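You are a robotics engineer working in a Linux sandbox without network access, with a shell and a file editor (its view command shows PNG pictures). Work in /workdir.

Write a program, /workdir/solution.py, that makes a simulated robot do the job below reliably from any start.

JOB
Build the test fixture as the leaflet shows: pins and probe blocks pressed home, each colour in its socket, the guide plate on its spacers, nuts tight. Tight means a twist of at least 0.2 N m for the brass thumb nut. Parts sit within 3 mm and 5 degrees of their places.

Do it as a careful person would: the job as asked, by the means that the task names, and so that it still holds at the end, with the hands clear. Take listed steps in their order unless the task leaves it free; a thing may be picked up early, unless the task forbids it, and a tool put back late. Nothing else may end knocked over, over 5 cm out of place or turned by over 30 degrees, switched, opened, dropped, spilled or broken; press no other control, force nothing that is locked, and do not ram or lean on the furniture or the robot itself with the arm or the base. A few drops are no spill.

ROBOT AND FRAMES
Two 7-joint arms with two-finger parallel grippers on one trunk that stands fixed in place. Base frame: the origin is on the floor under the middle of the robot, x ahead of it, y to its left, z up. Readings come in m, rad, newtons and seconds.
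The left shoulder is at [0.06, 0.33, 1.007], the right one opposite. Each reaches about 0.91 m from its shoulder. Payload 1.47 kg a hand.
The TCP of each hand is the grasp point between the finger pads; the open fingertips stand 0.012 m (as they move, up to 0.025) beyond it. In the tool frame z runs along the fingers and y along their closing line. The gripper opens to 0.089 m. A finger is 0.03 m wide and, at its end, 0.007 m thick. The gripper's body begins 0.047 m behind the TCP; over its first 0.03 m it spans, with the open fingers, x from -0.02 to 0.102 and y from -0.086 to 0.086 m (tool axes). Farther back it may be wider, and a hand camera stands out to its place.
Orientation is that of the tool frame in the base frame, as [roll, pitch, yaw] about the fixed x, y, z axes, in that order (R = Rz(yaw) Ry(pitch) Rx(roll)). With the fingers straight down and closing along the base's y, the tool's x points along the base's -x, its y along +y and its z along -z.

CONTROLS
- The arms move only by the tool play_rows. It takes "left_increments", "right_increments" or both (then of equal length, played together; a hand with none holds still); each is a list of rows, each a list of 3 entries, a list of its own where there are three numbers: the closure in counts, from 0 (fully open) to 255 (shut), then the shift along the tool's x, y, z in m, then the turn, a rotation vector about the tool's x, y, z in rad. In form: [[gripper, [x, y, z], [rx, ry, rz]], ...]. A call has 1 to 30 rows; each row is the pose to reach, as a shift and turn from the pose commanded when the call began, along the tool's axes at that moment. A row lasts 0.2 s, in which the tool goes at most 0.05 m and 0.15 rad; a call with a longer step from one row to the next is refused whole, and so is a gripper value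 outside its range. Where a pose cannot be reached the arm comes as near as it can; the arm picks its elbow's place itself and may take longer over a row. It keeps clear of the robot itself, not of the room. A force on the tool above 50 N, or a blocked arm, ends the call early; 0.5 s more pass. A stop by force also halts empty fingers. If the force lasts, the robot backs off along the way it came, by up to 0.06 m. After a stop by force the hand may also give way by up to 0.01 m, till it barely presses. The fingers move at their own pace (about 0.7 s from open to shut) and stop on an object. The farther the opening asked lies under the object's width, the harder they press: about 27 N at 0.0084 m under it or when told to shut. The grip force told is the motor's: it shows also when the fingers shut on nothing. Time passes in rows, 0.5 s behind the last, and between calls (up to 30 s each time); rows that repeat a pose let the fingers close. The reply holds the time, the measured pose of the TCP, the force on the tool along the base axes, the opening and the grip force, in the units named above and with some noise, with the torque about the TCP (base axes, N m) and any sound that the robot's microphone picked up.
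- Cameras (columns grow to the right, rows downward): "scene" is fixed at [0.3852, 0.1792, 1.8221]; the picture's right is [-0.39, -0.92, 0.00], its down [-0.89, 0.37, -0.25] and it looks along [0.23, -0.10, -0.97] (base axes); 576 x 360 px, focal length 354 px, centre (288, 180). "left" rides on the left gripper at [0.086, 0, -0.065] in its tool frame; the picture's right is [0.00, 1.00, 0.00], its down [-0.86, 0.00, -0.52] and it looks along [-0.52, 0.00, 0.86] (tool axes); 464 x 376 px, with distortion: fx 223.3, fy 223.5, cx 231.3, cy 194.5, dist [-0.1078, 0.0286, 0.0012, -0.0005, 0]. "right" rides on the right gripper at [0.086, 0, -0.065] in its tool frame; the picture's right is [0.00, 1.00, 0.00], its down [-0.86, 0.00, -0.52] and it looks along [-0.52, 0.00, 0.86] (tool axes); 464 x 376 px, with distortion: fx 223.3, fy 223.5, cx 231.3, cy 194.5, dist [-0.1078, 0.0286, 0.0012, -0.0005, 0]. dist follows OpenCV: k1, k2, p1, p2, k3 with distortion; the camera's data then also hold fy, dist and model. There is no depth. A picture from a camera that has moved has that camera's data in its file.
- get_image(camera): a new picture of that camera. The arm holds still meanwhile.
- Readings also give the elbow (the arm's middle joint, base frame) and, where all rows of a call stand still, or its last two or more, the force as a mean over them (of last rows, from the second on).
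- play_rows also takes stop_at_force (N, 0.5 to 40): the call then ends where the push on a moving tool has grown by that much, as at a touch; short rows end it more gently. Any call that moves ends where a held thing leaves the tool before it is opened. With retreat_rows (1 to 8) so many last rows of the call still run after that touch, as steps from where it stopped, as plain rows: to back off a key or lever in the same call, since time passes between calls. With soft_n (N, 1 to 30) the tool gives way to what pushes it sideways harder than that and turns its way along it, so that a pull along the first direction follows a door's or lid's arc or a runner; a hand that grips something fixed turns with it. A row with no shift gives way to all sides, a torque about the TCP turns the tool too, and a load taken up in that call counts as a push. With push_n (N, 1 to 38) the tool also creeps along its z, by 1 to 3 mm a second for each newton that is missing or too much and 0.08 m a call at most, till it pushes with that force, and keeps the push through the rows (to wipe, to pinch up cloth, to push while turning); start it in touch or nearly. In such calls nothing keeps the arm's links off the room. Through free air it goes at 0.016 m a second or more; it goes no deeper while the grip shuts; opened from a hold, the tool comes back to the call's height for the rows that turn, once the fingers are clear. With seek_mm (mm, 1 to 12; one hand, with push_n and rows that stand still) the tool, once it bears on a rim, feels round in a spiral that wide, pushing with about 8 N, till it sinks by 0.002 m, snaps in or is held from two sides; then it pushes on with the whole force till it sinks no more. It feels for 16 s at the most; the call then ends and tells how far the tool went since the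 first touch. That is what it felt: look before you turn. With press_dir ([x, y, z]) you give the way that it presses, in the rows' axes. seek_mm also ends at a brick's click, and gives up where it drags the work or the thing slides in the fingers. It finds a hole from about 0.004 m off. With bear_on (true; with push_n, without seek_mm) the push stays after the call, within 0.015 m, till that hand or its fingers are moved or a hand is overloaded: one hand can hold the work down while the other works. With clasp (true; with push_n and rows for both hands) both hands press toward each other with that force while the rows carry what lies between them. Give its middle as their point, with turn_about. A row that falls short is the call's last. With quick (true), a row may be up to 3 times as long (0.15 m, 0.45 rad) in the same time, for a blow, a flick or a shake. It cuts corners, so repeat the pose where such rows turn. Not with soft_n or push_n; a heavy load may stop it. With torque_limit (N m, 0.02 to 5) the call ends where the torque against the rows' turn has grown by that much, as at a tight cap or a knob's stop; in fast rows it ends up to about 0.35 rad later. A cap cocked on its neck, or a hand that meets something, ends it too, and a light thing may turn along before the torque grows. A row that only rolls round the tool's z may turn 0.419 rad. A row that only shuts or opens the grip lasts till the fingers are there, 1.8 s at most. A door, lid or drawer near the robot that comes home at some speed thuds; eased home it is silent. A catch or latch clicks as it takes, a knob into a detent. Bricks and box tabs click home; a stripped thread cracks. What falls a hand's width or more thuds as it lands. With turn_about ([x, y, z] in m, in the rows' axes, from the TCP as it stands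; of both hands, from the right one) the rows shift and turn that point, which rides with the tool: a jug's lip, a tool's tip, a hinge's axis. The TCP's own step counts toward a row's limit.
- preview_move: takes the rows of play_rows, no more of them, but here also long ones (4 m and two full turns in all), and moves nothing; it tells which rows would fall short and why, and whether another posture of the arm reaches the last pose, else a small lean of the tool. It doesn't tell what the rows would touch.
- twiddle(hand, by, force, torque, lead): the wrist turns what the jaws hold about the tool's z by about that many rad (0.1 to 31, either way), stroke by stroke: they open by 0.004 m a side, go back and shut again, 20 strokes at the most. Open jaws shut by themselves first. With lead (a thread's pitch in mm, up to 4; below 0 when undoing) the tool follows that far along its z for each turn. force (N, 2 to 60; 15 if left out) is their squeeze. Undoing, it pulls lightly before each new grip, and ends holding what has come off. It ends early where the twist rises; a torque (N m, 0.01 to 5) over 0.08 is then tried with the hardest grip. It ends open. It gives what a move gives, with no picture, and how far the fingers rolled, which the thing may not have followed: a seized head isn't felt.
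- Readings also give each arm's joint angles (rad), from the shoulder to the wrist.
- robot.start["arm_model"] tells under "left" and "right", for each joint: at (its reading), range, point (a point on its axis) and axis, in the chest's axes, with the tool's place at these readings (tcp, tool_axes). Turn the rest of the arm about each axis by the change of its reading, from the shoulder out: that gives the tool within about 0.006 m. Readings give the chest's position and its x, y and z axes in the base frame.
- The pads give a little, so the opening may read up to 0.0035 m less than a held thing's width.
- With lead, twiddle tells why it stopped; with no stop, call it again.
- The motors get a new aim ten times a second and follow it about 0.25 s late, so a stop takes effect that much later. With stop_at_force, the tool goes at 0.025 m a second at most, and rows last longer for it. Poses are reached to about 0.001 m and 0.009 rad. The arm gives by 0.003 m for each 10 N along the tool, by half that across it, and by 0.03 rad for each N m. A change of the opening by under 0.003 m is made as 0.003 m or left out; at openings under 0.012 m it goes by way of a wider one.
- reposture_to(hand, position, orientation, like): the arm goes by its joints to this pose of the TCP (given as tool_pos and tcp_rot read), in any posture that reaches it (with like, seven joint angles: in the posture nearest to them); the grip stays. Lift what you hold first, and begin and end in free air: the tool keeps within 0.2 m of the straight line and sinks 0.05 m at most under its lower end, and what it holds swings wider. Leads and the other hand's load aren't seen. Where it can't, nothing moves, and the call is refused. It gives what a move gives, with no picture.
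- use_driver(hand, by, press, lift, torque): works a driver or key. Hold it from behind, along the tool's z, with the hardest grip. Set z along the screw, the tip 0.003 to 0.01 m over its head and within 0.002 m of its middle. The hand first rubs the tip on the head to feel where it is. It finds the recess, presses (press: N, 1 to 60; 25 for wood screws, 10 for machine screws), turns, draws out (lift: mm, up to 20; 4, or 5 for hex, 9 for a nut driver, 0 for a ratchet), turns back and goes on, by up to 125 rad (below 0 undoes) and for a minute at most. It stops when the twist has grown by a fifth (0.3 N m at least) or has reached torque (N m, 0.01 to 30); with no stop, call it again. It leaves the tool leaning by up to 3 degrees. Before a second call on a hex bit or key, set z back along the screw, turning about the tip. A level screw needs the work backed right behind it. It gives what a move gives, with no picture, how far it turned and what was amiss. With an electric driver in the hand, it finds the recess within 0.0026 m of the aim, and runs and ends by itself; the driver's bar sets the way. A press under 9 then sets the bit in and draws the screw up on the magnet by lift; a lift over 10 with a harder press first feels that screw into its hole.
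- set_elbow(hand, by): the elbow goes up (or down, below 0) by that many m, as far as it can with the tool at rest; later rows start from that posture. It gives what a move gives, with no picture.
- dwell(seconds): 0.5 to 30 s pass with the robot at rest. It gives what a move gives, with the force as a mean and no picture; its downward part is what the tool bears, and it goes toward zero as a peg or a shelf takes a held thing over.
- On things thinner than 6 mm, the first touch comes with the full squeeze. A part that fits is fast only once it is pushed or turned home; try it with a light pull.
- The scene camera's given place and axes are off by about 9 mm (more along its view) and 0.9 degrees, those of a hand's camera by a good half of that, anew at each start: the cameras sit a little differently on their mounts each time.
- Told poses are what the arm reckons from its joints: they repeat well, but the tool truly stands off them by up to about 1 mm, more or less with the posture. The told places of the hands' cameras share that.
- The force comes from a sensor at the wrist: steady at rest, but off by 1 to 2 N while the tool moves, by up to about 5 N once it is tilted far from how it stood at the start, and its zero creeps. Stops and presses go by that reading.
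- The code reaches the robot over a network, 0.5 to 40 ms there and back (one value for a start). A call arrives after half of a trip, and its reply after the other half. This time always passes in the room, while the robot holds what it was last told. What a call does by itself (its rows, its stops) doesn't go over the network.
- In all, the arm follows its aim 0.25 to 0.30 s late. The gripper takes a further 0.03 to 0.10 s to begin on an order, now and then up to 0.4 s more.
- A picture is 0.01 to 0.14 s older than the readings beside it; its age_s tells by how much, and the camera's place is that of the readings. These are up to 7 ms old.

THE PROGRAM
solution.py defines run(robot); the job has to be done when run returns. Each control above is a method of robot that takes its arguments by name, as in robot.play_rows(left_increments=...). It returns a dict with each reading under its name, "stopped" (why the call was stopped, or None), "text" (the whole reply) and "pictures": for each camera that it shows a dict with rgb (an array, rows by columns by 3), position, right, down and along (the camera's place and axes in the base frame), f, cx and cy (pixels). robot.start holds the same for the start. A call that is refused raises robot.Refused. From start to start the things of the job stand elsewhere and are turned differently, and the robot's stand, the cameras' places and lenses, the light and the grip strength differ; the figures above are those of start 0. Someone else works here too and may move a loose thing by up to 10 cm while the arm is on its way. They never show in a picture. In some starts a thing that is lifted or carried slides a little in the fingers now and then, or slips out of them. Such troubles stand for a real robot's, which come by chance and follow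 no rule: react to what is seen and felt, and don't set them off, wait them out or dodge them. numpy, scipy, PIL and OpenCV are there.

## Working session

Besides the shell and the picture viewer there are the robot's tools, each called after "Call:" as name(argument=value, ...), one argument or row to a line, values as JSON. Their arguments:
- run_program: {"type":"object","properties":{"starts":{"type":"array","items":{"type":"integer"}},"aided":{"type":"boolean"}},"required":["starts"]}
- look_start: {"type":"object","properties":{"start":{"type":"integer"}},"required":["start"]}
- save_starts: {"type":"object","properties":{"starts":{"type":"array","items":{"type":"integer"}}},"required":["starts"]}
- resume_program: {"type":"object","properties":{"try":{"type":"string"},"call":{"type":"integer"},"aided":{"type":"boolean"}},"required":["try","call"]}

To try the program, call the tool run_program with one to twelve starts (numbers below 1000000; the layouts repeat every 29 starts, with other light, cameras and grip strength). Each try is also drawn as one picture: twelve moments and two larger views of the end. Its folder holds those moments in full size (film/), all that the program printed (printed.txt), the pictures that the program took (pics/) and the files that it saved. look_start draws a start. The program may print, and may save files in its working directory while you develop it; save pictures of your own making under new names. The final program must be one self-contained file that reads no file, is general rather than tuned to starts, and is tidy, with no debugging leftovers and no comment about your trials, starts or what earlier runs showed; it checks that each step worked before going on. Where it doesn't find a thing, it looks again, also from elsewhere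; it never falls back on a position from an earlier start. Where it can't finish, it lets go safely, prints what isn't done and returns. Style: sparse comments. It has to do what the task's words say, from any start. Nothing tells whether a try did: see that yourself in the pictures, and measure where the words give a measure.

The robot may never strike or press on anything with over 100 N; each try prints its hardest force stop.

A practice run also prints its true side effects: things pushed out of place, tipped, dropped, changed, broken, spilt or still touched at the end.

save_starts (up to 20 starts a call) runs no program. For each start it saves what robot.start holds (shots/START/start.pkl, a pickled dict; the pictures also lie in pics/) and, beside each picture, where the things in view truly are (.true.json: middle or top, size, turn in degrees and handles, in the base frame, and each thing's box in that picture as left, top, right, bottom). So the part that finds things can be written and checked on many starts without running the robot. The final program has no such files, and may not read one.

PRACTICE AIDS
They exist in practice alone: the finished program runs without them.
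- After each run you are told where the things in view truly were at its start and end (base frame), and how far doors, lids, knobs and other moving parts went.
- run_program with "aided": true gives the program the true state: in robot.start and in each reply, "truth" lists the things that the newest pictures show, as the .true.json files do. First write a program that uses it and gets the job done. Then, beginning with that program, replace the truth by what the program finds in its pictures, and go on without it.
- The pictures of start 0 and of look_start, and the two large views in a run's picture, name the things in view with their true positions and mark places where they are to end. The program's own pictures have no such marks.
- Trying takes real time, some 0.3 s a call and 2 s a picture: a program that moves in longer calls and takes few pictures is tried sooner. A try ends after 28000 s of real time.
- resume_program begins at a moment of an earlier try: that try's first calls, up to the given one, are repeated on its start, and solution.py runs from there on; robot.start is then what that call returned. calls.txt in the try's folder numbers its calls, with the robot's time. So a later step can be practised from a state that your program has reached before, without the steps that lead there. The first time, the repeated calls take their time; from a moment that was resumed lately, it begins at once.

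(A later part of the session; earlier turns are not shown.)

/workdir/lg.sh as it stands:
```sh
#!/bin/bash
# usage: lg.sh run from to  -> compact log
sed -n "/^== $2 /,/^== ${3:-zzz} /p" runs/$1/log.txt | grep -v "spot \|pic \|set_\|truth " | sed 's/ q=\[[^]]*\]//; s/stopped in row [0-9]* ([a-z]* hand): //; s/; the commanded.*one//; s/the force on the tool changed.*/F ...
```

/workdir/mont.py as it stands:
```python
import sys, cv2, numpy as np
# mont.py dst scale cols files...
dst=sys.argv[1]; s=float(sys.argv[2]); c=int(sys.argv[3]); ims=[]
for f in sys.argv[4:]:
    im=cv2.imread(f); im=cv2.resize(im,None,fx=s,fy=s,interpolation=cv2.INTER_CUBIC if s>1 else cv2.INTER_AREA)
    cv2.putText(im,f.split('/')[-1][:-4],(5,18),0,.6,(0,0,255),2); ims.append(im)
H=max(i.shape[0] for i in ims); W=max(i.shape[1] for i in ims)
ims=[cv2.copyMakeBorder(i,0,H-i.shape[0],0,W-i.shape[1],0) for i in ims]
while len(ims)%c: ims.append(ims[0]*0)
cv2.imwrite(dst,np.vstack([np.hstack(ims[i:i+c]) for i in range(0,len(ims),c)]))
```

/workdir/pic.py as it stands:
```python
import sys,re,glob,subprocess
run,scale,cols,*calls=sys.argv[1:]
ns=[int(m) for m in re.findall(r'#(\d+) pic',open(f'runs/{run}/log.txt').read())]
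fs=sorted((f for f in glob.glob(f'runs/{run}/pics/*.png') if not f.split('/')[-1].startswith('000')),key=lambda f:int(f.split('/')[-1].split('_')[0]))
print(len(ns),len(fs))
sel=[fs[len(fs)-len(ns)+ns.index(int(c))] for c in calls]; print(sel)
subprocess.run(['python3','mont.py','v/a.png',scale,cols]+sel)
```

```bash
cd /workdir; grep -v "^  #\|spot \|truth \|lean" runs/035_start29/log.txt | sed -n '/ahead/,$p' | cut -c1-150 | head -100
```

```text
   ahead yellow block [   4. -148.  -37.] 2.8
   ahead red block [122.  68. -36.] 100.0
   seen [('red block', [122.0, 68.0, -37.0], 0.5)]
>> plan red block [122.  68. -37.] lR7.3[a110 x-4 d-2t]
   confirm red block [ 3.   0.2 -0.1] [ -0.5   0.4 -11.2] -0.03
   seen [('red block', [157.0, 62.0, -45.0], 0.42)]
>> plan red block [157.  62. -45.] NONE
   seen [('red block', [157.0, 62.0, -45.0], 0.52)]
>> plan red block [157.  62. -45.] NONE
   ahead spacer [-66. 150. -29.] 0.0
== 0 call 94 t=176 real=453
   seen [('yellow block', [4.0, -147.0, -37.0], 0.52), ('pin', [-2.0, -176.0, -38.0], 0.33)]
   seen [('yellow block', [4.0, -147.0, -37.0], 0.51), ('pin', [-2.0, -176.0, -38.0], 0.36)]
>> plan yellow block [   4. -147.  -37.] rR10.8skew30[a-100 x8 d-3]
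   confirm yellow block [-0.5  0.  -0.2] [ 0.4 -0.5 -0.8] 0.49
   approach off [-0.3  0.3  0.1]
   seen [('yellow block', [4.0, -148.0, -37.0], 0.63), ('pin', [-3.0, -176.0, -40.0], 0.3)]
>> plan yellow block [   4. -148.  -37.] rR4.9[a-90 x12 d-1t]
   confirm yellow block [-0.  -0.2  0.4] [-0.1  1.7 -0.4] 0.56
   approach off [-0.1  0.4 -0.5]
   in hand [ 0.2 -0.3 -0. ] [-0.7 -0.7  1. ] 0.53
   lowered -0.1 [0.3 0. ]
   confirm yellow block [ 0.2  0.3 -0.3] [-0.1 -0.1 -0.7] 0.62
   seen [('pin', [-2.0, -176.0, -39.0], 0.37)]
>> plan pin [  -2. -176.  -39.] rR10.7skew15[a-70 x-12 d4]
   confirm pin [-0.1 -0.1 -0. ] [ 0.2  0.4 -0.5] 0.39
   approach off [0.3 0.5 0.5]
   in hand [-0.  -0.1 -0. ] [-0.1 -0.7  0.5] 0.4
   lowered -0.2 [ 0.1 -0.1]
   confirm pin [ 0.2 -0.2  0.2] [-0.9  0.2 -0.5] 0.51
>> plan pin [-120.  185.  -39.] lG2.3[a86 x-25 d2]
   confirm pin [-0.7 -0.5  0.4] [-1.   0.2  1.3] 0.52
   approach off [-0.   0.4 -0.4]
   in hand [ 0.   0.  -0.6] [-1.4  0.3  0. ] 0.06
   fixture [ 0.7  0.8 -0.1] [-0.   0.  -0.9] 0.03 2373
   revised 25.7 [0.5752 0.2547 0.7646]
   in hand [0. 0. 0.] [-0.  0.  0.] -0.22
   lowered -0.6 [ 0.3 -0.1]
   confirm pin [-0.4  0.2  0.6] [-0.4  0.1  0.7] 0.47
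>> plan pin [-157.  217.  -39.] lR25.5[a90 x-24 d3]
   confirm pin [0.2 0.3 0.5] [-0.6  0.1  1.3] 0.55
   approach off [-0.   0.   0.6]
   in hand [0.1 0.4 0. ] [-0.7  0.2  0. ] 0.05
   lowered -0.4 [ 0.3 -0.1]
   confirm pin [ 0.  -0.5  0.5] [ 0.1 -0.   1.1] 0.5
   seen [('spacer', [-103.0, 141.0, -30.0], 0.74), ('spacer', [-77.0, 180.0, -30.0], 0.76)]
>> plan spacer [-103.  141.  -30.] lR0.7[a-10 x0 d7]
   confirm spacer [ 0.8 -0.2  0.7] [ 0.7 -1.3  0. ] 0.52
   approach off [-0.2  0.9 -0.2]
   in hand [-0.5  0.3  0.1] [0.3 0.  0. ] 0.83
   lowered -0.4 [-0.4  0. ]
   confirm spacer [ 0.3 -1.2  0.1] [-0.5 -0.7  0. ] 0.44
   seen [('pin', [-157.0, 177.0, -38.0], 0.4)]
>> plan pin [-157.  177.  -38.] lR25.9[a90 x-24 d3]
   confirm pin [-0.6 -1.3  0.5] [-0.5  0.1  2.8] 0.49
   approach off [0.3 0.5 0.5]
   in hand [0.2 0.6 0. ] [-1.2  0.3  0. ] 0.14
   lowered -0.0 [-0.8 -0.5]
   confirm pin [-1.3  0.   0.5] [-1.   0.3  0.3] 0.53
   seen [('spacer', [-157.0, 256.0, -30.0], 0.63)]
>> plan spacer [-157.  256.  -30.] lR0.5[a-5 x-0 d12]
   confirm spacer [0.7 0.4 0.2] [-0.7  1.6  0. ] 0.71
   approach off [ 0.3  0.4 -0.5]
   in hand [0.5 0.4 0. ] [-0.1  0.5 -0. ] 0.58
   lowered 0.2 [-0.4  0.3]
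   confirm spacer [-0.5 -0.3  0.3] [-0.3  1.9 -0. ] 0.62
   seen [('pin', [-157.0, 318.0, -39.0], 0.41)]
>> plan pin [-157.  318.  -39.] lR25.7[a90 x-24 d3]
   confirm pin [-0.8 -1.4  0.3] [-1.   0.3 -0.6] 0.56
   approach off [0.5 0.4 0.3]
   in hand [0.1 0.5 0. ] [-1.   0.3  0. ] 0.18
   lowered 0.1 [ 1.  -0.3]
   confirm pin [ 0.4 -0.1  0.6] [-1.5  0.4  0.5] 0.47
>> plan pin [-157.  237.  -39.] lR25.8[a90 x-24 d3]
   confirm pin [0.2 0.3 0.6] [-1.9  0.5  0.3] 0.54
   approach off [-0.8  0.6 -0.2]
   in hand [-0.  -0.1 -0. ] [ 0.3 -0.1 -0. ] 0.02
   lowered -0.7 [-0.3  0.2]
   confirm pin [-1.1 -0.1  0.6] [-1.3  0.4  1. ] 0.54
>> plan pin [-158.  277.  -39.] lR25.9[a90 x-24 d3]
   confirm pin [-0.2 -0.1  0.6] [-1.6  0.5  0.4] 0.55
   approach off [-0.4  0.4  0.1]
   in hand [0.2 0.7 0. ] [-1.4  0.4  0. ] 0.16
   lowered -0.2 [-0.7  0.1]
   confirm pin [-0.3 -0.4  0.7] [-1.1  0.3  0.4] 0.55
>> plan pin [-157.  316.  -39.] lR25.7[a90 x-24 d3]
   confirm pin [ 0.2 -0.1  0.7] [-1.3  0.4  1. ] 0.5
   approach off [ 0.7  0.3 -0.6]
   in hand [0.1 0.4 0. ] [-0.9  0.2 -0. ] 0.2
   lowered 0.2 [ 0.5 -0.5]
   confirm pin [-0.6 -0.1  0.6] [-0.3  0.1  1. ] 0.56
>> plan pin [-158.  237.  -39.] lR25.8[a90 x-24 d3]
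   confirm pin [-0.   0.2  0.4] [-1.3  0.4  0.5] 0.56
   approach off [-0.2  0.1 -0.5]
   in hand [0.1 0.3 0. ] [-0.5  0.1 -0. ] 0.17
   lowered -0.7 [-0.3 -0. ]
   confirm pin [-1.1 -0.5  0.5] [-0.3  0.1  1.5] 0.54
>> plan pin [-158.  276.  -39.] lR25.9[a90 x-24 d3]
   confirm pin [0.2 0.  0.6] [-2.1  0.6  0.6] 0.58
   approach off [0.4 0.6 0.4]
```

```bash
cd /workdir && grep -n "fixture \[ 0.7" -B8 -A8 runs/035_start29/log.txt | sed 's/ q=[^]]*\]//' | cut -c1-170; grep "acquaint\|plate" runs/035_start29/log.txt | head; grep -n "confirm red block \[ 3" -B6 -A4 runs/035_start29/log.txt | sed 's/ q=[^]]*\]//' | cut -c1-170
```

```text
266-   approach off [-0.   0.4 -0.4]
267-  #174 t=302 l play 1 p=[0.5685, 0.189, 0.7853] op=0.0041 F=[0.0, 0.1, 0.4]  
268-  #175 t=303 l play 2 p=[0.5694, 0.1887, 0.8107] op=0.0041 F=[0.0, 0.1, -0.2]  
269-  #176 t=306 l play 16 p=[0.7153, 0.1206, 0.8683] op=0.0041 F=[1.1, -1.9, -0.4]  
270-  #177 t=307 l play 1 p=[0.715, 0.1203, 0.8677] op=0.0041 F=[1.3, -1.9, -0.4]  
271-  #178 pic left
272-      truth hand [0.  0.4 0.1] tilt 0 vs 0
273-   in hand [ 0.   0.  -0.6] [-1.4  0.3  0. ] 0.06
274:   fixture [ 0.7  0.8 -0.1] [-0.   0.  -0.9] 0.03 2373
275-  #179 t=310 l play 13 p=[0.6763, 0.0542, 1.0074] op=0.0041 F=[0.4, 0.0, -0.6]  
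276-  #180 t=311 l play 1 p=[0.6761, 0.0541, 1.0072] op=0.0041 F=[0.3, 0.3, -0.3]  
277-  #181 pic left
278-   revised 25.7 [0.5752 0.2547 0.7646]
279-  #182 t=320 l play 10 p=[0.5695, 0.2297, 0.7976] op=0.0041 F=[0.1, -0.1, 0.1]  
280-  #183 t=320 l play 1 p=[0.5694, 0.2297, 0.7976] op=0.0041 F=[0.1, 0.0, -0.2]  
281-  #184 pic left
282-      truth hand [-0.1  0.2  0.2] tilt 90 vs 90
   acquaint left [0.6952 0.0297 0.8037] [0.72, 0.71, 0.75, 0.76]
   acquaint right [0.695  0.0299 0.8035] [0.72, 0.76, 0.73, 0.72]
   plate [ 55.4 256.2 -34.1] [-0.004 -0.001  3.141] 0.86 6670
116->> plan red block [122.  68. -37.] lR7.3[a110 x-4 d-2t]
117-  #77 t=141 r play 20 p=[0.2299, -0.499, 1.0574] op=0.0888 F=[0.8, 0.4, 0.4]  
118-  #78 t=142 r set_ by=0.3 p=[0.2297, -0.4998, 1.0571] op=0.0888 F=[0.6, 0.1, 0.5]  
119-  #79 t=147 l play 19 p=[0.8128, 0.1012, 0.838] op=0.0235 F=[0.7, 0.0, -0.1]  
120-  #80 t=148 l play 1 p=[0.813, 0.1016, 0.8383] op=0.0235 F=[0.6, -0.2, 0.0]  
121-  #81 pic left
122:   confirm red block [ 3.   0.2 -0.1] [ -0.5   0.4 -11.2] -0.03
123-  #82 t=149 l play 3 p=[0.8119, 0.102, 0.8839] op=0.0235 F=[0.6, 0.1, -0.3]  
124-  #83 t=152 l play 11 p=[0.7759, 0.1174, 0.8361] op=0.0888 F=[0.2, 0.1, -0.1]  
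125-  #84 t=153 l play 1 p=[0.7758, 0.1174, 0.8358] op=0.0888 F=[0.1, -0.1, -0.4]  
126-  #85 pic left
```

```bash
cd /workdir && python3 pic.py 035_start29 1.5 2 178 181 81 85
```

```text
101 101
['runs/035_start29/pics/206_left.png', 'runs/035_start29/pics/209_left.png', 'runs/035_start29/pics/098_left.png', 'runs/035_start29/pics/103_left.png']
```

View /workdir/v/a.png

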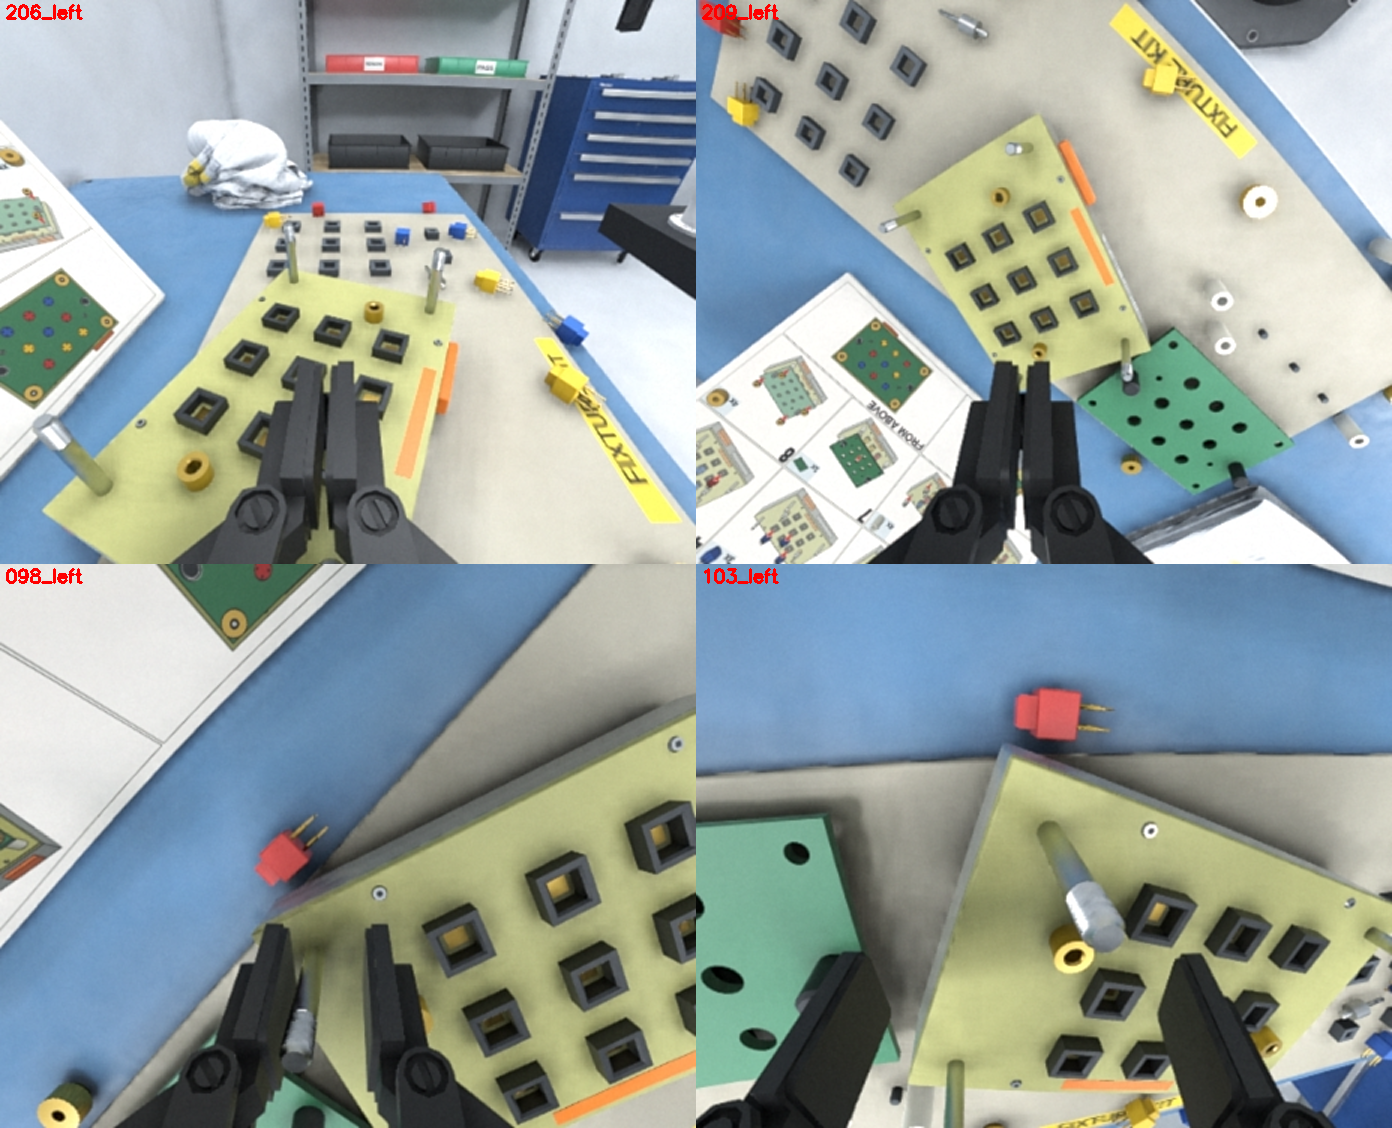

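```bash
cd /workdir && grep -v "^  #\|spot \|truth \|lean" runs/035_start52/log.txt | grep "ahead\|plan\|==\|revised\|seen\|fixture" | sed -n '/ahead/,$p' | cut -c1-130 | head -90
```

```text
   ahead red block [108. -95. -37.] 100.0
   seen [('red block', [107.0, -95.0, -37.0], 0.46)]
>> plan red block [107. -95. -37.] rR6.3skew15[a100 x-8 d5]
   seen [('yellow block', [-160.0, -2.0, -34.0], 0.27), ('red block', [-199.0, -1.0, -44.0], 0.34), ('nut', [-122.0, 6.0, -37.0], 
   seen []
   ahead nut [122.  58. -38.] 1.8
== 0 call 105 t=206 real=480
   seen [('pin', [129.0, -5.0, -39.0], 0.37)]
>> plan pin [129.  -5. -39.] rR7.3[a-70 x-12 d4]
>> plan pin [-140.  -95.  -39.] lG2.5[a86 x-25 d2]
   fixture [-0.2 -0.4  0.2] [ 0.    0.   -0.01] 0.67 2053
== 1 call 155 t=269 real=561
   seen [('pin', [131.0, -347.0, -39.0], 0.36), ('blue block', [150.0, -305.0, -41.0], 0.47)]
>> plan pin [ 131. -347.  -39.] rR5.9[a100 x-4 d2]
   seen [('blue block', [60.0, -304.0, -35.0], 0.32), ('pin', [131.0, -347.0, -38.0], 0.2)]
   seen [('nut', [-198.0, 228.0, -41.0], 0.47), ('spacer', [-169.0, 166.0, -30.0], 0.79)]
   seen [('nut', [-198.0, 228.0, -41.0], 0.44), ('spacer', [-169.0, 166.0, -30.0], 0.77)]
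   seen [('blue block', [58.0, -305.0, -35.0], 0.41)]
   seen [('blue block', [151.0, -305.0, -42.0], 0.4), ('pin', [131.0, -348.0, -39.0], 0.45)]
>> plan pin [ 131. -348.  -39.] rR6.2[a100 x-4 d2]
>> plan pin [-141.  126.  -39.] rG2.5[a90 x-24 d3]
   fixture [0.3 0.9 0.4] [0.   0.   0.05] 0.68 2020
== 2 call 244 t=391 real=717
   seen [('blue block', [58.0, -305.0, -35.0], 0.46)]
>> plan blue block [  58. -305.  -35.] rR28.5[a90 x4 d-1]
   seen [('red block', [-199.0, -1.0, -45.0], 0.49), ('yellow block', [-128.0, -35.0, -37.0], 0.54)]
>> plan yellow block [-128.  -35.  -37.] rR3.0[a90 x-0 d5t]
   seen [('blue block', [-139.0, -95.0, -37.0], 0.41)]
   seen [('yellow block', [-162.0, -154.0, -37.0], 0.37)]
>> plan yellow block [-162. -154.  -37.] rR2.4[a90 x-0 d5]
   seen [('blue block', [-139.0, -95.0, -37.0], 0.41)]
>> plan blue block [-139.  -95.  -37.] rS27.0[a80 x-4 d4]
   fixture [0.1 0.1 0.1] [0.   0.   0.02] 0.68 2963
>> plan blue block [ 18. -90.  16.] rG1.2[a10 x-8 d5]
   fixture [-0.2 -0.6 -0.1] [0.   0.   0.05] 0.79 2878
== 3 call 360 t=546 real=907
   seen [('blue block', [150.0, -306.0, -40.0], 0.43)]
>> plan blue block [ 150. -306.  -40.] rR7.7[a120 x-8 d4]
>> plan blue block [-142.  -73.  -37.] rS4.2[a80 x-4 d4]
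   fixture [-0.1  0.6  0.1] [0.   0.   0.06] 0.68 2906
>> plan blue block [ 19. -91.  16.] rG0.4[a0 x-0 d5]
   fixture [ 0.6 -0.3  0.2] [0.   0.   0.13] 0.72 3842
== 4 call 417 t=619 real=995
   seen [('blue block', [-107.0, -154.0, -37.0], 0.47)]
>> plan blue block [-107. -154.  -37.] lR26.2[a-90 x-0 d7]
>> plan blue block [-139.  -75.  -37.] lR25.6[a-90 x-0 d5]
>> plan blue block [-141. -115.  -37.] lR25.7[a-90 x-0 d5]
>> plan blue block [-140. -155.  -37.] lR25.5[a-90 x-0 d5]
>> plan blue block [-141.  -74.  -37.] lR25.6[a-90 x-0 d5]
>> plan blue block [-140. -115.  -37.] lR25.5[a90 x-0 d5]
>> plan blue block [-141.  -76.  -37.] lR25.7[a-90 x-0 d5]
>> plan blue block [-140. -134.  -37.] lR25.5[a90 x-0 d5]
   seen [('yellow block', [-164.0, -34.0, -38.0], 0.25), ('blue block', [-137.0, -95.0, -37.0], 0.43), ('nut', [-122.0, 6.0, -37.0
   seen [('blue block', [-137.0, -95.0, -37.0], 0.47)]
>> plan blue block [-137.  -95.  -37.] lR25.7[a-90 x-0 d5]
>> plan blue block [-140. -134.  -37.] lR27.2[a-90 x-4 d5]
>> plan blue block [-101. -155.  -37.] lR26.2[a-90 x4 d5]
>> plan blue block [-140. -115.  -37.] lR25.8[a-90 x-0 d5]
>> plan blue block [-141. -156.  -37.] lR26.5[a-90 x-4 d5]
>> plan blue block [-141. -115.  -37.] lR25.8[a-90 x-0 d5]
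>> plan blue block [-141. -155.  -37.] lR27.5[a-90 x-4 d5]
>> plan blue block [-140.  -95.  -37.] lR25.7[a-90 x-0 d5]
>> plan blue block [-141. -135.  -37.] lR27.2[a-90 x-4 d5]
>> plan blue block [-100. -155.  -37.] lR26.1[a-90 x4 d5]
```

```bash
cd /workdir && grep -v "^  #\|spot \|truth \|lean" runs/035_start40/log.txt | grep "ahead\|plan\|==\|revised" | sed -n '/ahead/,$p' | cut -c1-130 | head -70
```

```text
   ahead blue block [109. 113. -37.] 100.0
>> plan blue block [109. 114. -38.] lRAKE34.6[a97 x-7 d-17t]
>> plan blue block [104. 106. -37.] NONE
>> plan blue block [104. 106. -37.] lRAKE37.4[a101 x-10 d-14t]
   ahead yellow block [  25. -152.  -37.] 2.2
   ahead blue block [ -67. -158.  -37.] 0.9
   ahead yellow block [  95. -133.  -37.] 2.2
   ahead red block [122.  -4. -37.] 100.0
>> plan red block [122.  -5. -37.] rR8.3skew15[a120 x-12 d5]
== 0 call 130 t=232 real=465
>> plan pin [ -12. -153.  -38.] rR5.2[a-100 x8 d2]
>> plan yellow block [  25. -152.  -37.] rR2.4[a90 x4 d2t]
>> plan pin [  13. -121.  -39.] rR13.5END[a90 x12 d2]
>> plan pin [-101.  186.  -39.] lG3.2[a86 x-25 d2]
== 1 call 244 t=383 real=659
>> plan pin [-127. -337.  -39.] rG2.9[a86 x-25 d3]
== 2 call 290 t=443 real=746
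>> plan blue block [ 99. 100. -37.] lRAKE35.5[a113 x-7 d-17t]
>> plan blue block [104.  88. -37.] NONE
>> plan blue block [ -67. -158.  -37.] rS5.7[a80 x-4 d4]
>> plan blue block [ 18. -91.  16.] rG2.2[a10 x8 d4]
== 3 call 362 t=548 real=863
>> plan blue block [ -58. -361.  -37.] rS4.2[a80 x-4 d4]
>> plan blue block [ 19. -89.  16.] rG0.5[a5 x-0 d5]
== 4 call 405 t=601 real=925
>> plan blue block [104.  88. -37.] NONE
>> plan blue block [104.  89. -37.] NONE
>> plan blue block [104.  89. -37.] NONE
>> plan blue block [104.  89. -36.] NONE
>> plan blue block [104.  89. -36.] NONE
>> plan blue block [104.  88. -37.] NONE
>> plan blue block [104.  88. -37.] NONE
>> plan blue block [104.  89. -37.] NONE
>> plan blue block [104.  88. -36.] NONE
>> plan blue block [104.  88. -37.] NONE
>> plan blue block [104.  88. -37.] NONE
>> plan blue block [104.  89. -37.] NONE
>> plan blue block [104.  88. -36.] NONE
>> plan blue block [104.  88. -37.] NONE
>> plan blue block [104.  89. -37.] NONE
>> plan blue block [104.  89. -37.] NONE
>> plan blue block [104.  89. -37.] NONE
>> plan blue block [104.  89. -36.] NONE
```

```bash
cd /workdir && grep "^==" runs/035_start36/log.txt | tr '\n' ';' | sed 's/== //g; s/call //g; s/ real=[0-9]*//g'; echo; W=140 ./lg.sh 035_start36 18 | grep -v "confirm\|approach\|lean" | head -60
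```

```text
0 72 t=102;1 122 t=199;2 184 t=278;3 226 t=336;4 288 t=424;5 333 t=485;6 388 t=558;7 449 t=640;8 492 t=705;9 551 t=778;10 609 t=850;11 671 t=969;12 694 t=1006;13 718 t=1046;14 740 t=1083;15 763 t=1124;16 791 t=1158;17 885 t=1405;18 935 t=1529;
== 18 call 935 t=1529 real=2324
   seen [('nut', [-171.0, 391.0, -45.0], 0.76)]
>> plan nut [-171.  391.  -45.] rG0.5[a30 x-9 d3]
   in hand [0.2 0.1 0. ] [-2.4 -0.3  0. ] 0.58
   fixture [-0.8  0.6  0. ] [ 0.    0.   -0.29] 0.74 291
   revised 0.1 [ 0.6377 -0.1614  0.8566]
   in hand [ 0.  -0.1  0. ] [-1.  -0.1 -0. ] 0.58
   fixture [-1.   0.6  0. ] [ 0.    0.   -0.25] 0.72 277
   revised 0.1 [ 0.6377 -0.1614  0.8566]
   in hand [ 0. -0.  0.] [-0.3 -0.1 -0. ] 0.6
   fixture [-1.3 -0.1  0. ] [ 0.    0.   -0.17] 0.7 272
   revised 0.1 [ 0.6377 -0.1614  0.8566]
   in hand [ 0. -0.  0.] [-0.3  0.  -0. ] 0.6
   fixture [-1.   0.4  0. ] [ 0.    0.   -0.24] 0.73 269
   revised 0.1 [ 0.6377 -0.1614  0.8566]
   in hand [ 0. -0.  0.] [-0.1 -0.4 -0. ] 0.61
   fixture [-1.4  0.6  0. ] [ 0.    0.   -0.23] 0.71 271
   revised 0.1 [ 0.6377 -0.1614  0.8566]
   in hand [-0.  0.  0.] [ 0.2  0.1 -0. ] 0.59
   fixture [-1.7 -0.1  0. ] [ 0.    0.   -0.13] 0.69 270
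   revised 0.1 [ 0.6377 -0.1614  0.8566]
   in hand [ 0.1 -0.   0. ] [-0.3 -0.3 -0. ] 0.58
   fixture [-1.5  0.6  0. ] [ 0.   0.  -0.2] 0.69 271
   revised 0.1 [ 0.6377 -0.1614  0.8566]
   lowered 0.0 [0.3 0.7]
>> plan nut [-171.  391.  -45.] rG0.6[a30 x-9 d3]
   seen [('nut', [-145.0, 155.0, -37.0], 0.54), ('pin', [-120.0, 88.0, -32.0], 0.16)]
   seen [('nut', [-145.0, 155.0, -38.0], 0.5)]
   seen [('nut', [-123.0, 85.0, -38.0], 0.71)]
>> plan nut [-123.   85.  -38.] rR0.5[a-10 x0 d3]
   in hand [ 0. -0.  0.] [-0.7 -0.6 -0. ] 0.68
   lowered 0.4 [-0.1  0.4]
>> plan nut [-140. -114.  -38.] rG0.3[a5 x-0 d5]
   in hand [-0.2 -0.2  0. ] [-1.6  1.  -0. ] 0.74
   fixture [-0.2  0.4 -0. ] [ 0.    0.   -0.33] 0.25 52
   revised 0.0 [ 0.6377 -0.1614  0.8566]
   in hand [-0. -0.  0.] [-0.  -0.1 -0. ] 0.74
   fixture [-0.1  0.4 -0. ] [ 0.   0.  -0.3] 0.22 51
   revised 0.0 [ 0.6377 -0.1614  0.8566]
   in hand [0. 0. 0.] [-0.2 -0.1 -0. ] 0.74
   fixture [-0.3  0.2  0. ] [ 0.    0.   -0.32] 0.27 43
   revised 0.0 [ 0.6377 -0.1614  0.8566]
   in hand [ 0. -0.  0.] [ 0. -0. -0.] 0.75
   fixture [-0.4  0.1  0. ] [ 0.    0.   -0.32] 0.3 43
   revised 0.0 [ 0.6377 -0.1614  0.8566]
   in hand [-0.  0.  0.] [ 0.1 -0.  -0. ] 0.76
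   fixture [-0.3  0.1  0. ] [ 0.    0.   -0.31] 0.32 43
   revised 0.0 [ 0.6377 -0.1614  0.8566]
   in hand [0. 0. 0.] [-0.1  0.1 -0. ] 0.74
   fixture [-0.3  0.1  0. ] [ 0.    0.   -0.31] 0.31 43
   revised 0.0 [ 0.6377 -0.1614  0.8566]
   in hand [0. 0. 0.] [-0.2 -0.1 -0. ] 0.75
   fixture [-0.2  0.3 -0. ] [ 0.   0.  -0.3] 0.36 43
   revised 0.0 [ 0.6377 -0.1614  0.8566]
   lowered 0.4 [ 0.6 -0.5]
>> plan nut [-139. -115.  -38.] rG0.0[a0 x-0 d5]
   in hand [-0.7  0.4  0. ] [ 0.7  1.9 -0. ] 0.81
   fixture [0.2 0.  0.1] [ 0.    0.   -0.28] 0.24 547
   revised 0.0 [ 0.6377 -0.1614  0.8566]
   in hand [0.  0.1 0. ] [ 0.6  0.1 -0. ] 0.8
```

```bash
cd /workdir && grep "^==" runs/035_start49/log.txt | tr '\n' ';' | sed 's/== //g; s/call //g; s/ real=[0-9]*//g'; echo; tail -22 runs/035_start49/log.txt | cut -c1-150 | grep -v "\^\^"; W=140 ./lg.sh 035_start49 16 | grep -v "confirm\|approach\|lean" | head -70
```

```text
0 93 t=158;1 152 t=230;2 324 t=488;3 431 t=622;4 474 t=678;5 516 t=742;6 569 t=808;7 614 t=868;8 658 t=923;9 785 t=1087;10 824 t=1147;11 871 t=1208;12 893 t=1242;13 915 t=1271;14 946 t=1317;15 972 t=1356;16 994 t=1380;17 1065 t=1599;
  File "solution.py", line 1813, in assemble
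    fit_part(scene, *steps[0])
  File "solution.py", line 1794, in fit_part
    set_aside(scene, other)
  File "solution.py", line 1750, in set_aside
    if not lead.fresh or carry_out(scene, Plan(scene, lead, None, failures).choose()):
  File "solution.py", line 1464, in choose
    self.consider_rakes()
  File "solution.py", line 1429, in consider_rakes
    gains = np.minimum(self.onward(ends) + 40 * length, 20 + 80 * (afar - afar.min())) + 1500 * (gaps[0] - gaps.min(0) - MM).clip(0)
  File "solution.py", line 1360, in onward
    costs.append((taking[used] + putting.min(1)[:, None]).min(0, initial=HOPELESS))
    return umr_minimum(a, axis, None, out, keepdims, initial, where)
ValueError: zero-size array to reduction operation minimum which has no identity

== 16 call 994 t=1380 real=2099
   seen [('nut', [-45.0, 389.0, -46.0], 0.7)]
>> plan nut [-45. 389. -46.] lG0.6[a40 x-10 d4]
   in hand [0.6 0.1 0. ] [ 1.5 -0.5  0. ] 0.6
   fixture [-0.8  0.5 -0. ] [ 0.   -0.    0.35] 0.54 288
   lowered -0.3 [0.7 0.5]
   pressed -0.3 [0.7 0.5] 0
>> stance right [12.    4.8   7.16]
   fixture [-3.8 -1.4 -0. ] [ 0.   -0.   -0.24] 0.7 259
   turns 6.07 True
== 17 call 1065 t=1599 real=2401
   seen []
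   seen [('nut', [-195.0, 249.0, -41.0], 0.61)]
>> plan nut [-195.  249.  -41.] rG1.6[a-70 x10 d2]
   in hand [ 0.1  0.2 -0.2] [0.  0.4 0.9] 0.61
   fixture [ 0.8 -1.1  0. ] [ 0.   -0.   -0.05] 0.47 2015
   lowered 4.8 [ 0.3 -0.5]
   pressed -0.6 [-0.4 -1.4] 0
>> stance right [0.   3.23 8.12]
   fixture [ 0.3 -0.6 -0. ] [ 0.   -0.    0.18] 0.55 1006
   turns 0.0 False
   seen [('nut', [-58.0, 95.0, 55.0], 0.44)]
>> stance right [0.   3.32 8.03]
   fixture [ 1.1  2.6 -0. ] [ 0.   -0.    0.12] 0.48 804
   turns 0.0 False
   seen [('nut', [-59.0, 91.0, 53.0], 0.56)]
>> plan nut [-59.  91.  53.] rG0.1[a15 x-1 d3]
   in hand [ 0.2 -0.3  0. ] [-0.8  0.  -0. ] 0.64
   fixture [ 0.9 -0.4 -0.1] [ 0.   -0.    0.31] 0.14 972
   revised 0.0 [0.6226 0.1294 0.8856]
   in hand [-0.  0.  0.] [-0.4 -0.3 -0. ] 0.59
   fixture [1.4 0.1 0.1] [-0.42 -0.81 -0.5 ] 0.09 2043
   revised 0.0 [0.6226 0.1294 0.8856]
   in hand [ 0.1 -0.   0. ] [ 0.1 -0.2 -0. ] 0.61
   fixture [ 1.9 -0.   0.2] [-0.42 -0.82  0.46] 0.06 1997
   revised 0.0 [0.6226 0.1294 0.8856]
   in hand [0. 0. 0.] [-0.   0.1 -0. ] 0.62
   fixture [1.6 0.1 0.1] [-0.42 -0.81 -0.39] 0.09 2052
   revised 0.0 [0.6226 0.1294 0.8856]
   in hand [0. 0. 0.] [ 0.  -0.1 -0. ] 0.61
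   fixture [0.9 0.2 0.1] [-0.42 -0.81 -0.45] 0.08 2028
   revised 0.0 [0.6226 0.1294 0.8856]
   in hand [0. 0. 0.] [ 0.1  0.2 -0. ] 0.61
   fixture [1.2 0.4 0. ] [-0.42 -0.81 -0.51] 0.08 2009
   revised 0.0 [0.6226 0.1294 0.8856]
   in hand [0. 0. 0.] [ 0.1 -0.  -0. ] 0.62
   fixture [ 0.9 -0.   0. ] [-0.42 -0.81 -0.51] 0.09 2034
   revised 0.0 [0.6226 0.1294 0.8856]
   lowered 3.4 [0.9 2.1]
   seen [('nut', [-122.0, 119.0, -38.0], 0.69)]
>> plan nut [-122.  119.  -38.] rR1.6[a-15 x1 d2]
   in hand [0.2 0.2 0.1] [ 0.2 -1.2 -0. ] 0.78
   lowered 0.7 [-0.3  0.5]
>> plan nut [-127.  255.  -38.] rG0.3[a20 x-9 d3]
   in hand [-0.2 -0.2  0. ] [-0.4  0.1 -0. ] 0.61
   fixture [ 0.4 -0.1  0. ] [-0.41 -0.82  1.1 ] 0.0 2309
   revised 0.0 [0.6226 0.1294 0.8856]
   in hand [-0.  0.  0.] [-0.1  0.2 -0. ] 0.62
   fixture [ 0.5 -0.2  0. ] [-0.41 -0.82  1.  ] 0.0 2325
   revised 0.0 [0.6226 0.1294 0.8856]
   in hand [-0.1 -0.   0. ] [-0.2  0.1 -0. ] 0.61
   fixture [ 0.9 -0.2  0. ] [-0.41 -0.82  1.28] 0.01 2332
   revised 0.0 [0.6226 0.1294 0.8856]
   in hand [-0. -0.  0.] [-0.2 -0.  -0. ] 0.61
   fixture [ 0.7 -1.   0. ] [-0.41 -0.82  1.18] 0.0 2306
   revised 0.0 [0.6226 0.1294 0.8856]
   in hand [-0. -0.  0.] [-0.3  0.  -0. ] 0.62
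   fixture [ 0.9 -0.5  0. ] [-0.41 -0.82  1.38] 0.0 2307
   revised 0.0 [0.6226 0.1294 0.8856]
   in hand [ 0. -0.  0.] [-0.2 -0.1 -0. ] 0.62
```

```bash
cd /workdir && V=1 W=200 ./lg.sh 035_start36 18 | head -32; grep "^  #94[0-9]\|^  #95[0-9]" runs/035_start36/log.txt | grep -o "^  #[0-9]*\|q=.*\]" | tr '\n' ' '; echo; V=1 W=200 ./lg.sh 035_start49 17 | sed -n '/lowered 4.8/,/turns/p'
```

```text
== 18 call 935 t=1529 real=2324
  #936 t=1531 r play 8 p=[0.5196, 0.2664, 0.8409] op=0.0889 F=[0.2, -0.4, -0.8]  
  #937 t=1532 r play 1 p=[0.5197, 0.2661, 0.841] op=0.0889 F=[0.3, -0.3, -0.9]  
  #939 t=1534 r play 8 p=[0.5267, 0.2484, 0.8257] op=0.0889 F=[-0.2, -0.4, -0.6]  
  #941 t=1536 r play 1 p=[0.5268, 0.2483, 0.8256] op=0.0889 F=[-0.5, -0.7, -0.5]  
   seen [('nut', [-171.0, 391.0, -45.0], 0.76)]
>> plan nut [-171.  391.  -45.] rG0.5[a30 x-9 d3]
  #943 t=1541 r play 3 p=[0.5244, 0.3183, 0.8273] op=0.0376 F=[0.0, -0.5, -0.7]  
  #944 t=1542 r play 1 p=[0.5235, 0.3186, 0.8271] op=0.0376 F=[-0.2, -0.5, -0.5]  
   confirm nut [ 0.5 -0.4  0.5] [-2.8 -0.3 -0. ] 0.65
  #946 t=1543 r play 2 p=[0.5236, 0.3178, 0.814] op=0.0376 F=[-0.1, -0.4, -0.7]  
  #947 t=1545 r play 2 stop_at_force=5 p=[0.5235, 0.3179, 0.7817] op=0.0376 F=[-0.2, -0.5, -0.7]  
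   approach off [-0.1 -0.1 -0.4]
  #948 t=1546 r play 1 p=[0.5234, 0.3179, 0.7826] op=0.0258 F=[-0.4, -0.5, -0.6]  
  #949 t=1547 r play 2 p=[0.5234, 0.3178, 0.8077] op=0.0258 F=[-0.2, -0.6, -1.3]  
  #950 t=1551 r play 15 p=[0.6371, -0.1643, 0.8997] op=0.0258 F=[0.1, -0.6, -1.0]  
  #951 t=1552 r play 1 p=[0.6374, -0.1643, 0.8996] op=0.0258 F=[0.0, -0.5, -1.2]  
   in hand [0.2 0.1 0. ] [-2.4 -0.3  0. ] 0.58
   fixture [-0.8  0.6  0. ] [ 0.    0.   -0.29] 0.74 291
   revised 0.1 [ 0.6377 -0.1614  0.8566]
  #953 t=1553 r play 2 p=[0.6371, -0.165, 0.9001] op=0.0258 F=[-0.2, -0.7, -1.2]  
  #954 t=1554 r play 1 p=[0.6371, -0.165, 0.8999] op=0.0258 F=[-0.2, -0.6, -1.2]  
   in hand [ 0.  -0.1  0. ] [-1.  -0.1 -0. ] 0.58
   fixture [-1.   0.6  0. ] [ 0.    0.   -0.25] 0.72 277
   revised 0.1 [ 0.6377 -0.1614  0.8566]
  #956 t=1555 r play 1 p=[0.6367, -0.166, 0.8995] op=0.0258 F=[-0.2, -0.9, -1.1]  
  #957 t=1556 r play 1 p=[0.6375, -0.1656, 0.8995] op=0.0258 F=[-0.1, -0.7, -1.3]  
   in hand [ 0. -0.  0.] [-0.3 -0.1 -0. ] 0.6
   fixture [-1.3 -0.1  0. ] [ 0.    0.   -0.17] 0.7 272
   revised 0.1 [ 0.6377 -0.1614  0.8566]
  #959 t=1557 r play 1 p=[0.6375, -0.1656, 0.8995] op=0.0258 F=[0.0, -0.9, -1.2]  
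  #960 t=1558 r play 1 p=[0.6375, -0.1655, 0.8995] op=0.0258 F=[0.1, -0.8, -1.2]  
  #940 q=[0.7, 0.9, 0.1, 1.2, 0.5, 0.7, -1.0]   #941 q=[0.7, 0.9, 0.1, 1.2, 0.5, 0.7, -1.0]   #942   #943 q=[0.9, 1.0, -0.0, 1.0, 0.4, 0.6, -0.7]   #944 q=[0.9, 1.0, -0.0, 1.0, 0.4, 0.6, -0.7]   #945   #946 q=[0.9, 1.1, -0.0, 1.0, 0.4, 0.6, -0.7]   #947 q=[0.9, 1.1, 0.0, 1.0, 0.4, 0.5, -0.7]   #948 q=[0.9, 1.1, 0.0, 1.0, 0.4, 0.5, -0.7]   #949 q=[0.9, 1.1, -0.0, 1.0, 0.4, 0.6, -0.7]   #950 q=[0.2, 0.4, -0.0, 1.8, 0.7, 0.8, -1.6]   #951 q=[0.2, 0.4, -0.0, 1.8, 0.7, 0.8, -1.6]   #952   #953 q=[0.2, 0.4, -0.0, 1.8, 0.7, 0.8, -1.6]   #954 q=[0.2, 0.4, -0.0, 1.8, 0.7, 0.8, -1.6]   #955   #956 q=[0.1, 0.4, -0.0, 1.8, 0.8, 0.8, -1.7]   #957 q=[0.1, 0.4, -0.0, 1.8, 0.8, 0.8, -1.7]   #958   #959 q=[0.1, 0.4, -0.0, 1.8, 0.8, 0.8, -1.7] 
   lowered 4.8 [ 0.3 -0.5]
  #1089 t=1659 r play 3 push_n=5 seek_mm=3 p=[0.6217, 0.0805, 0.8749] op=0.0248 F=[-1.3, 10.5, 2.8]  
   pressed -0.6 [-0.4 -1.4] 0
  #1090 t=1660 r play 1 p=[0.6217, 0.0805, 0.8747] op=0.0329 F=[0.3, 0.6, 0.1]  
  #1091 t=1661 r play 3 p=[0.6256, 0.0698, 0.9177] op=0.0329 F=[0.3, 0.6, 0.1]  
  #1092 t=1662 r play 1 p=[0.6257, 0.0699, 0.9176] op=0.0329 F=[0.2, 0.7, 0.2]  
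  #1093 t=1663 r play 2 p=[0.6218, 0.0797, 0.9203] op=0.0329 F=[0.6, 0.2, 0.1]  
  #1094 t=1664 r play 1 p=[0.6218, 0.0799, 0.9205] op=0.0329 F=[0.6, 0.1, -0.1]  
   confirm nut [-0.2 -0.9  0.1] [ 0.5 -0.2  0.1] 0.64
>> stance right [0.   3.23 8.12]
  #1096 t=1666 r play 11 p=[0.6386, 0.0722, 0.9219] op=0.0329 F=[0.5, 1.0, 0.1]  
  #1097 t=1667 r play 1 p=[0.6385, 0.0718, 0.922] op=0.0329 F=[0.4, 1.0, 0.2]  
   fixture [ 0.3 -0.6 -0. ] [ 0.   -0.    0.18] 0.55 1006
  #1099 t=1669 r play 3 p=[0.6372, 0.0757, 0.9025] op=0.0329 F=[0.3, 0.8, 0.6]  
  #1100 t=1670 r play 2 stop_at_force=6 p=[0.6368, 0.0756, 0.8892] op=0.0333 F=[-0.4, -0.2, 0.5] FORCE
  #1101 t=1671 r play 3 p=[0.6364, 0.0754, 0.923] op=0.0329 F=[0.1, 0.8, 0.3]  
  #1102 t=1672 r play 1 p=[0.6363, 0.0751, 0.9229] op=0.0329 F=[0.2, 0.7, 0.0]  
  #1103 t=1673 r play 2 p=[0.6361, 0.075, 0.9249] op=0.0329 F=[0.4, 0.7, 0.0]  
  #1104 t=1674 r play 1 p=[0.6358, 0.0749, 0.9255] op=0.0329 F=[0.1, 0.7, -0.2]  
  #1105 t=1674 r play 2 p=[0.6356, 0.0747, 0.9277] op=0.0329 F=[-0.1, 0.4, -0.1]  
  #1106 t=1675 r play 1 p=[0.6354, 0.075, 0.927] op=0.0329 F=[0.2, 0.4, -0.2]  
  #1107 t=1676 r play 1 p=[0.6347, 0.074, 0.929] op=0.0329 F=[0.2, 0.6, -0.1]  
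  #1108 t=1677 r play 1 p=[0.6347, 0.074, 0.9291] op=0.0329 F=[0.2, 0.7, -0.1]  
  #1109 t=1677 r play 1 p=[0.6347, 0.0738, 0.9302] op=0.0329 F=[0.2, 0.7, -0.1]  
   turns 0.0 False
```

```bash
cd /workdir && grep -c "left the tool" runs/035*/log.txt | tr '\n' ' '; grep -h "left the tool" runs/035*/log.txt | cut -c1-28 | tr '\n' ';'; echo; W=120 ./lg.sh 035_start49 1 3 | grep -v "approach\|lean\|in hand" | head -50;  W=120 ./lg.sh 035_start49 8 9 | grep -v "approach\|lean\|in hand"; grep "^==" runs/035_start46/log.txt | tr '\n' ';' | sed 's/== //g; s/call //g; s/ real=[0-9]*//g'
```

```text
runs/035_start29/log.txt:0 runs/035_start36/log.txt:2 runs/035_start40/log.txt:1 runs/035_start46/log.txt:3 runs/035_start49/log.txt:1 runs/035_start52/log.txt:3   #810 t=1186 r play 2 p=[0.;  #985 t=1585 r play 15 p=[0;  #144 t=254 r play 14 p=[0.;  #325 t=472 r play 4 p=[0.5;  #641 t=915 r play 30 p=[0.;  #714 t=1025 r play 9 p=[0.;  #1553 t=2557 l play 11 p=[;  #90 t=160 r play 14 p=[0.5;  #175 t=297 r play 18 p=[0.;  #547 t=779 l play 7 p=[0.5;
== 1 call 152 t=230 real=496
   seen [('pin', [139.0, -241.0, -38.0], 0.34)]
>> plan pin [ 139. -241.  -38.] rG5.0[a90 x-24 d1t]
   confirm pin [-0.8 -0.9  0.3] [-0.1 -0.   3.7] 0.44
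   seen []
   seen [('yellow block', [-195.0, 34.0, -42.0], 0.55), ('yellow block', [-139.0, 11.0, -37.0], 0.36)]
   seen [('yellow block', [-195.0, 34.0, -42.0], 0.53), ('yellow block', [-138.0, 11.0, -37.0], 0.35)]
   seen [('yellow block', [-160.0, -33.0, -34.0], 0.31)]
   seen [('nut', [-195.0, 250.0, -41.0], 0.59), ('spacer', [-162.0, 195.0, -30.0], 0.76)]
   seen [('yellow block', [-176.0, -281.0, -37.0], 0.48)]
   seen [('red block', [-137.0, -388.0, -44.0], 0.48)]
   seen [('spacer', [-88.0, 331.0, -30.0], 0.82)]
   seen [('nut', [-198.0, 252.0, -45.0], 0.44), ('yellow block', [-160.0, 43.0, -34.0], 0.27), ('spacer', [-187.0, 387.0
   seen [('pin', [205.0, -208.0, -46.0], 0.33)]
>> plan pin [ 205. -208.  -46.] rR13.3END[a90 x-12 d4]
   confirm pin [-0.2 -0.6  0.5] [-2.2 -1.  -0.7] 0.48
   lowered 0.9 [-0.4  0.1]
   confirm pin [-0.7 -0.9  0.6] [-1.1 -2.3 -4.4] 0.4
>> plan pin [-102. -336.  -39.] rG2.7[a90 x-24 d3]
   confirm pin [-0.6 -0.1  0.4] [ 0.6  1.2 -1. ] 0.47
   fixture [-0.7  0.3  0.4] [ 0.   -0.    0.08] 0.65 1749
   lowered 6.3 [ 0.4 -0.2]
   pressed -0.4 [-0.1 -0.4] 1
   confirm pin [-0.1 -0.7  0.1] [ 3.  -0.3  0. ] 0.4
== 2 call 324 t=488 real=862
   seen [('blue block', [-108.0, -170.0, -37.0], 0.43)]
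   seen [('red block', [-130.0, -112.0, -37.0], 0.41)]
>> plan red block [-130. -112.  -37.] rR2.3[a-80 x-0 d4]
   confirm red block [-0.3  0.  -0. ] [ 0.5  0.2 -0.5] 0.59
   lowered 0.4 [-0.6 -0.4]
   confirm red block [-1.7 -0.  -0.1] [ 0.7 -0.4 -0.1] 0.52
   seen [('blue block', [-108.0, -170.0, -37.0], 0.51)]
>> plan blue block [-108. -170.  -37.] rR25.6[a-90 x-0 d7]
   confirm blue block [ 0.1  0.2 -0.1] [ 0.9 -0.8 -0.8] 0.57
   lowered 0.6 [-0.4  0.3]
   confirm blue block [ 0.   1.4 -0. ] [1.4 0.1 0.7] 0.6
>> plan blue block [-140. -114.  -37.] rR25.7[a-90 x-0 d5]
   confirm blue block [-0.   0.   0.2] [ 0.7 -0.4  0.4] 0.63
   lowered 0.1 [ 0.4 -0.5]
   confirm blue block [0.7 0.4 0.1] [ 1.  -1.2  0.6] 0.58
>> plan blue block [-140. -155.  -37.] rS26.7[a80 x-4 d4]
   confirm blue block [ 0.2 -0.8 -0.1] [-0.1 -0.8  0.8] 0.48
   fixture [0.5 0.  0.7] [ 0.   -0.    0.05] 0.66 3016
   lowered -1.4 [0.8 0.2]
   confirm blue block [ 0.5 -0.4 -0.8] [-0.  -1.1 -1.1] 0.49
>> plan blue block [ 19. -90.  16.] rG1.8[a15 x-4 d3]
   confirm blue block [-0.6 -0.5 -0.6] [-1.  -0.3  1.5] 0.44
   fixture [-0.1 -0.5  0.1] [ 0.   -0.   -0.03] 0.76 2808
   lowered 8.3 [-0.2  0.5]
   pressed 0.7 [-1.6 -0.7] 1
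== 8 call 658 t=923 real=1398
   seen [('yellow block', [-139.0, 11.0, -37.0], 0.36)]
>> plan yellow block [-139.   11.  -37.] rS13.3skew30[a90 x-12 d5]
   confirm yellow block [ 0.5  0.4 -0.3] [-0.3  1.8 -2.4] 0.31
   fixture [0.  0.2 0.6] [0.   0.   0.11] 0.55 1873
   lowered 4.6 [0.7 0.2]
   confirm yellow block [1.5 0.  0.1] [-0.8 -1.6 -0.7] 0.39
>> plan yellow block [ 20. -90.  16.] rG0.7[a5 x4 d5]
   confirm yellow block [-0.3 -0.1 -0.3] [-1.6 -0.   1.3] 0.48
   fixture [ 0.  -0.3  0.2] [0.   0.   0.02] 0.69 2892
   lowered 8.5 [-0.3  0.3]
   pressed 3.9 [-2.4  1.1] 0
   confirm yellow block [-6.   1.2  0.1] [-2.2 -1.6 -1.7] 0.41
>> plan yellow block [-6. 43. 16.] rG0.8[a5 x4 d5]
   confirm yellow block [-0.1 -0.3 -0.3] [-1.7 -3.6 -2.4] 0.49
   fixture [-0.2  0.1  0.1] [ 0.    0.   -0.04] 0.69 2941
   lowered 2.2 [0.2 0.1]
   pressed 2.2 [0.2 0.1] 0
   confirm yellow block [ 2.5  0.4 -0.1] [ 0.1 -2.9 -2.2] 0.23
   fixture [0.5 0.2 0.1] [ 0.   -0.   -0.01] 0.7 3077
   shoulder 7.2 0
   seen [('yellow block', [-10.0, 42.0, 20.0], 0.32)]
>> plan yellow block [-10.  42.  20.] rS5.7[a-50 x0 d4]
   confirm yellow block [-0.   0.1  0.2] [ 0.1 -0.6 -0.1] 0.62
   fixture [-0.5  0.7  0.2] [ 0.   -0.    0.12] 0.67 2101
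   lowered -1.0 [ 0.2 -0.1]
   confirm yellow block [-0.3  0.4 -0.1] [-0.2 -0.8  1.6] 0.45
>> plan yellow block [ 18. -90.  16.] rG1.2[a5 x4 d5]
   confirm yellow block [ 0.4 -0.4 -0.2] [-1.8 -0.9 -0.6] 0.47
   fixture [ 0.3 -0.9  0.1] [ 0.   -0.    0.01] 0.69 2889
   lowered 8.9 [-0.6  1. ]
   pressed 0.7 [-1.1  0.9] 1
   confirm yellow block [-0.8  0.2  0.1] [-0.5 -1.8  0.4] 0.51
== 9 call 785 t=1087 real=1706
0 85 t=127;1 133 t=224;2 197 t=298;3 254 t=372;4 293 t=429;5 355 t=513;6 394 t=568;7 458 t=662;8 513 t=734;9 580 t=821;10 625 t=888;11 676 t=962;12 700 t=997;13 743 t=1066;14 771 t=1112;15 810 t=1170;16 832 t=1195;17 879 t=1314;18 930 t=1440;19 976 t=1553;20 1025 t=1667;end 1134 t=2004;
```

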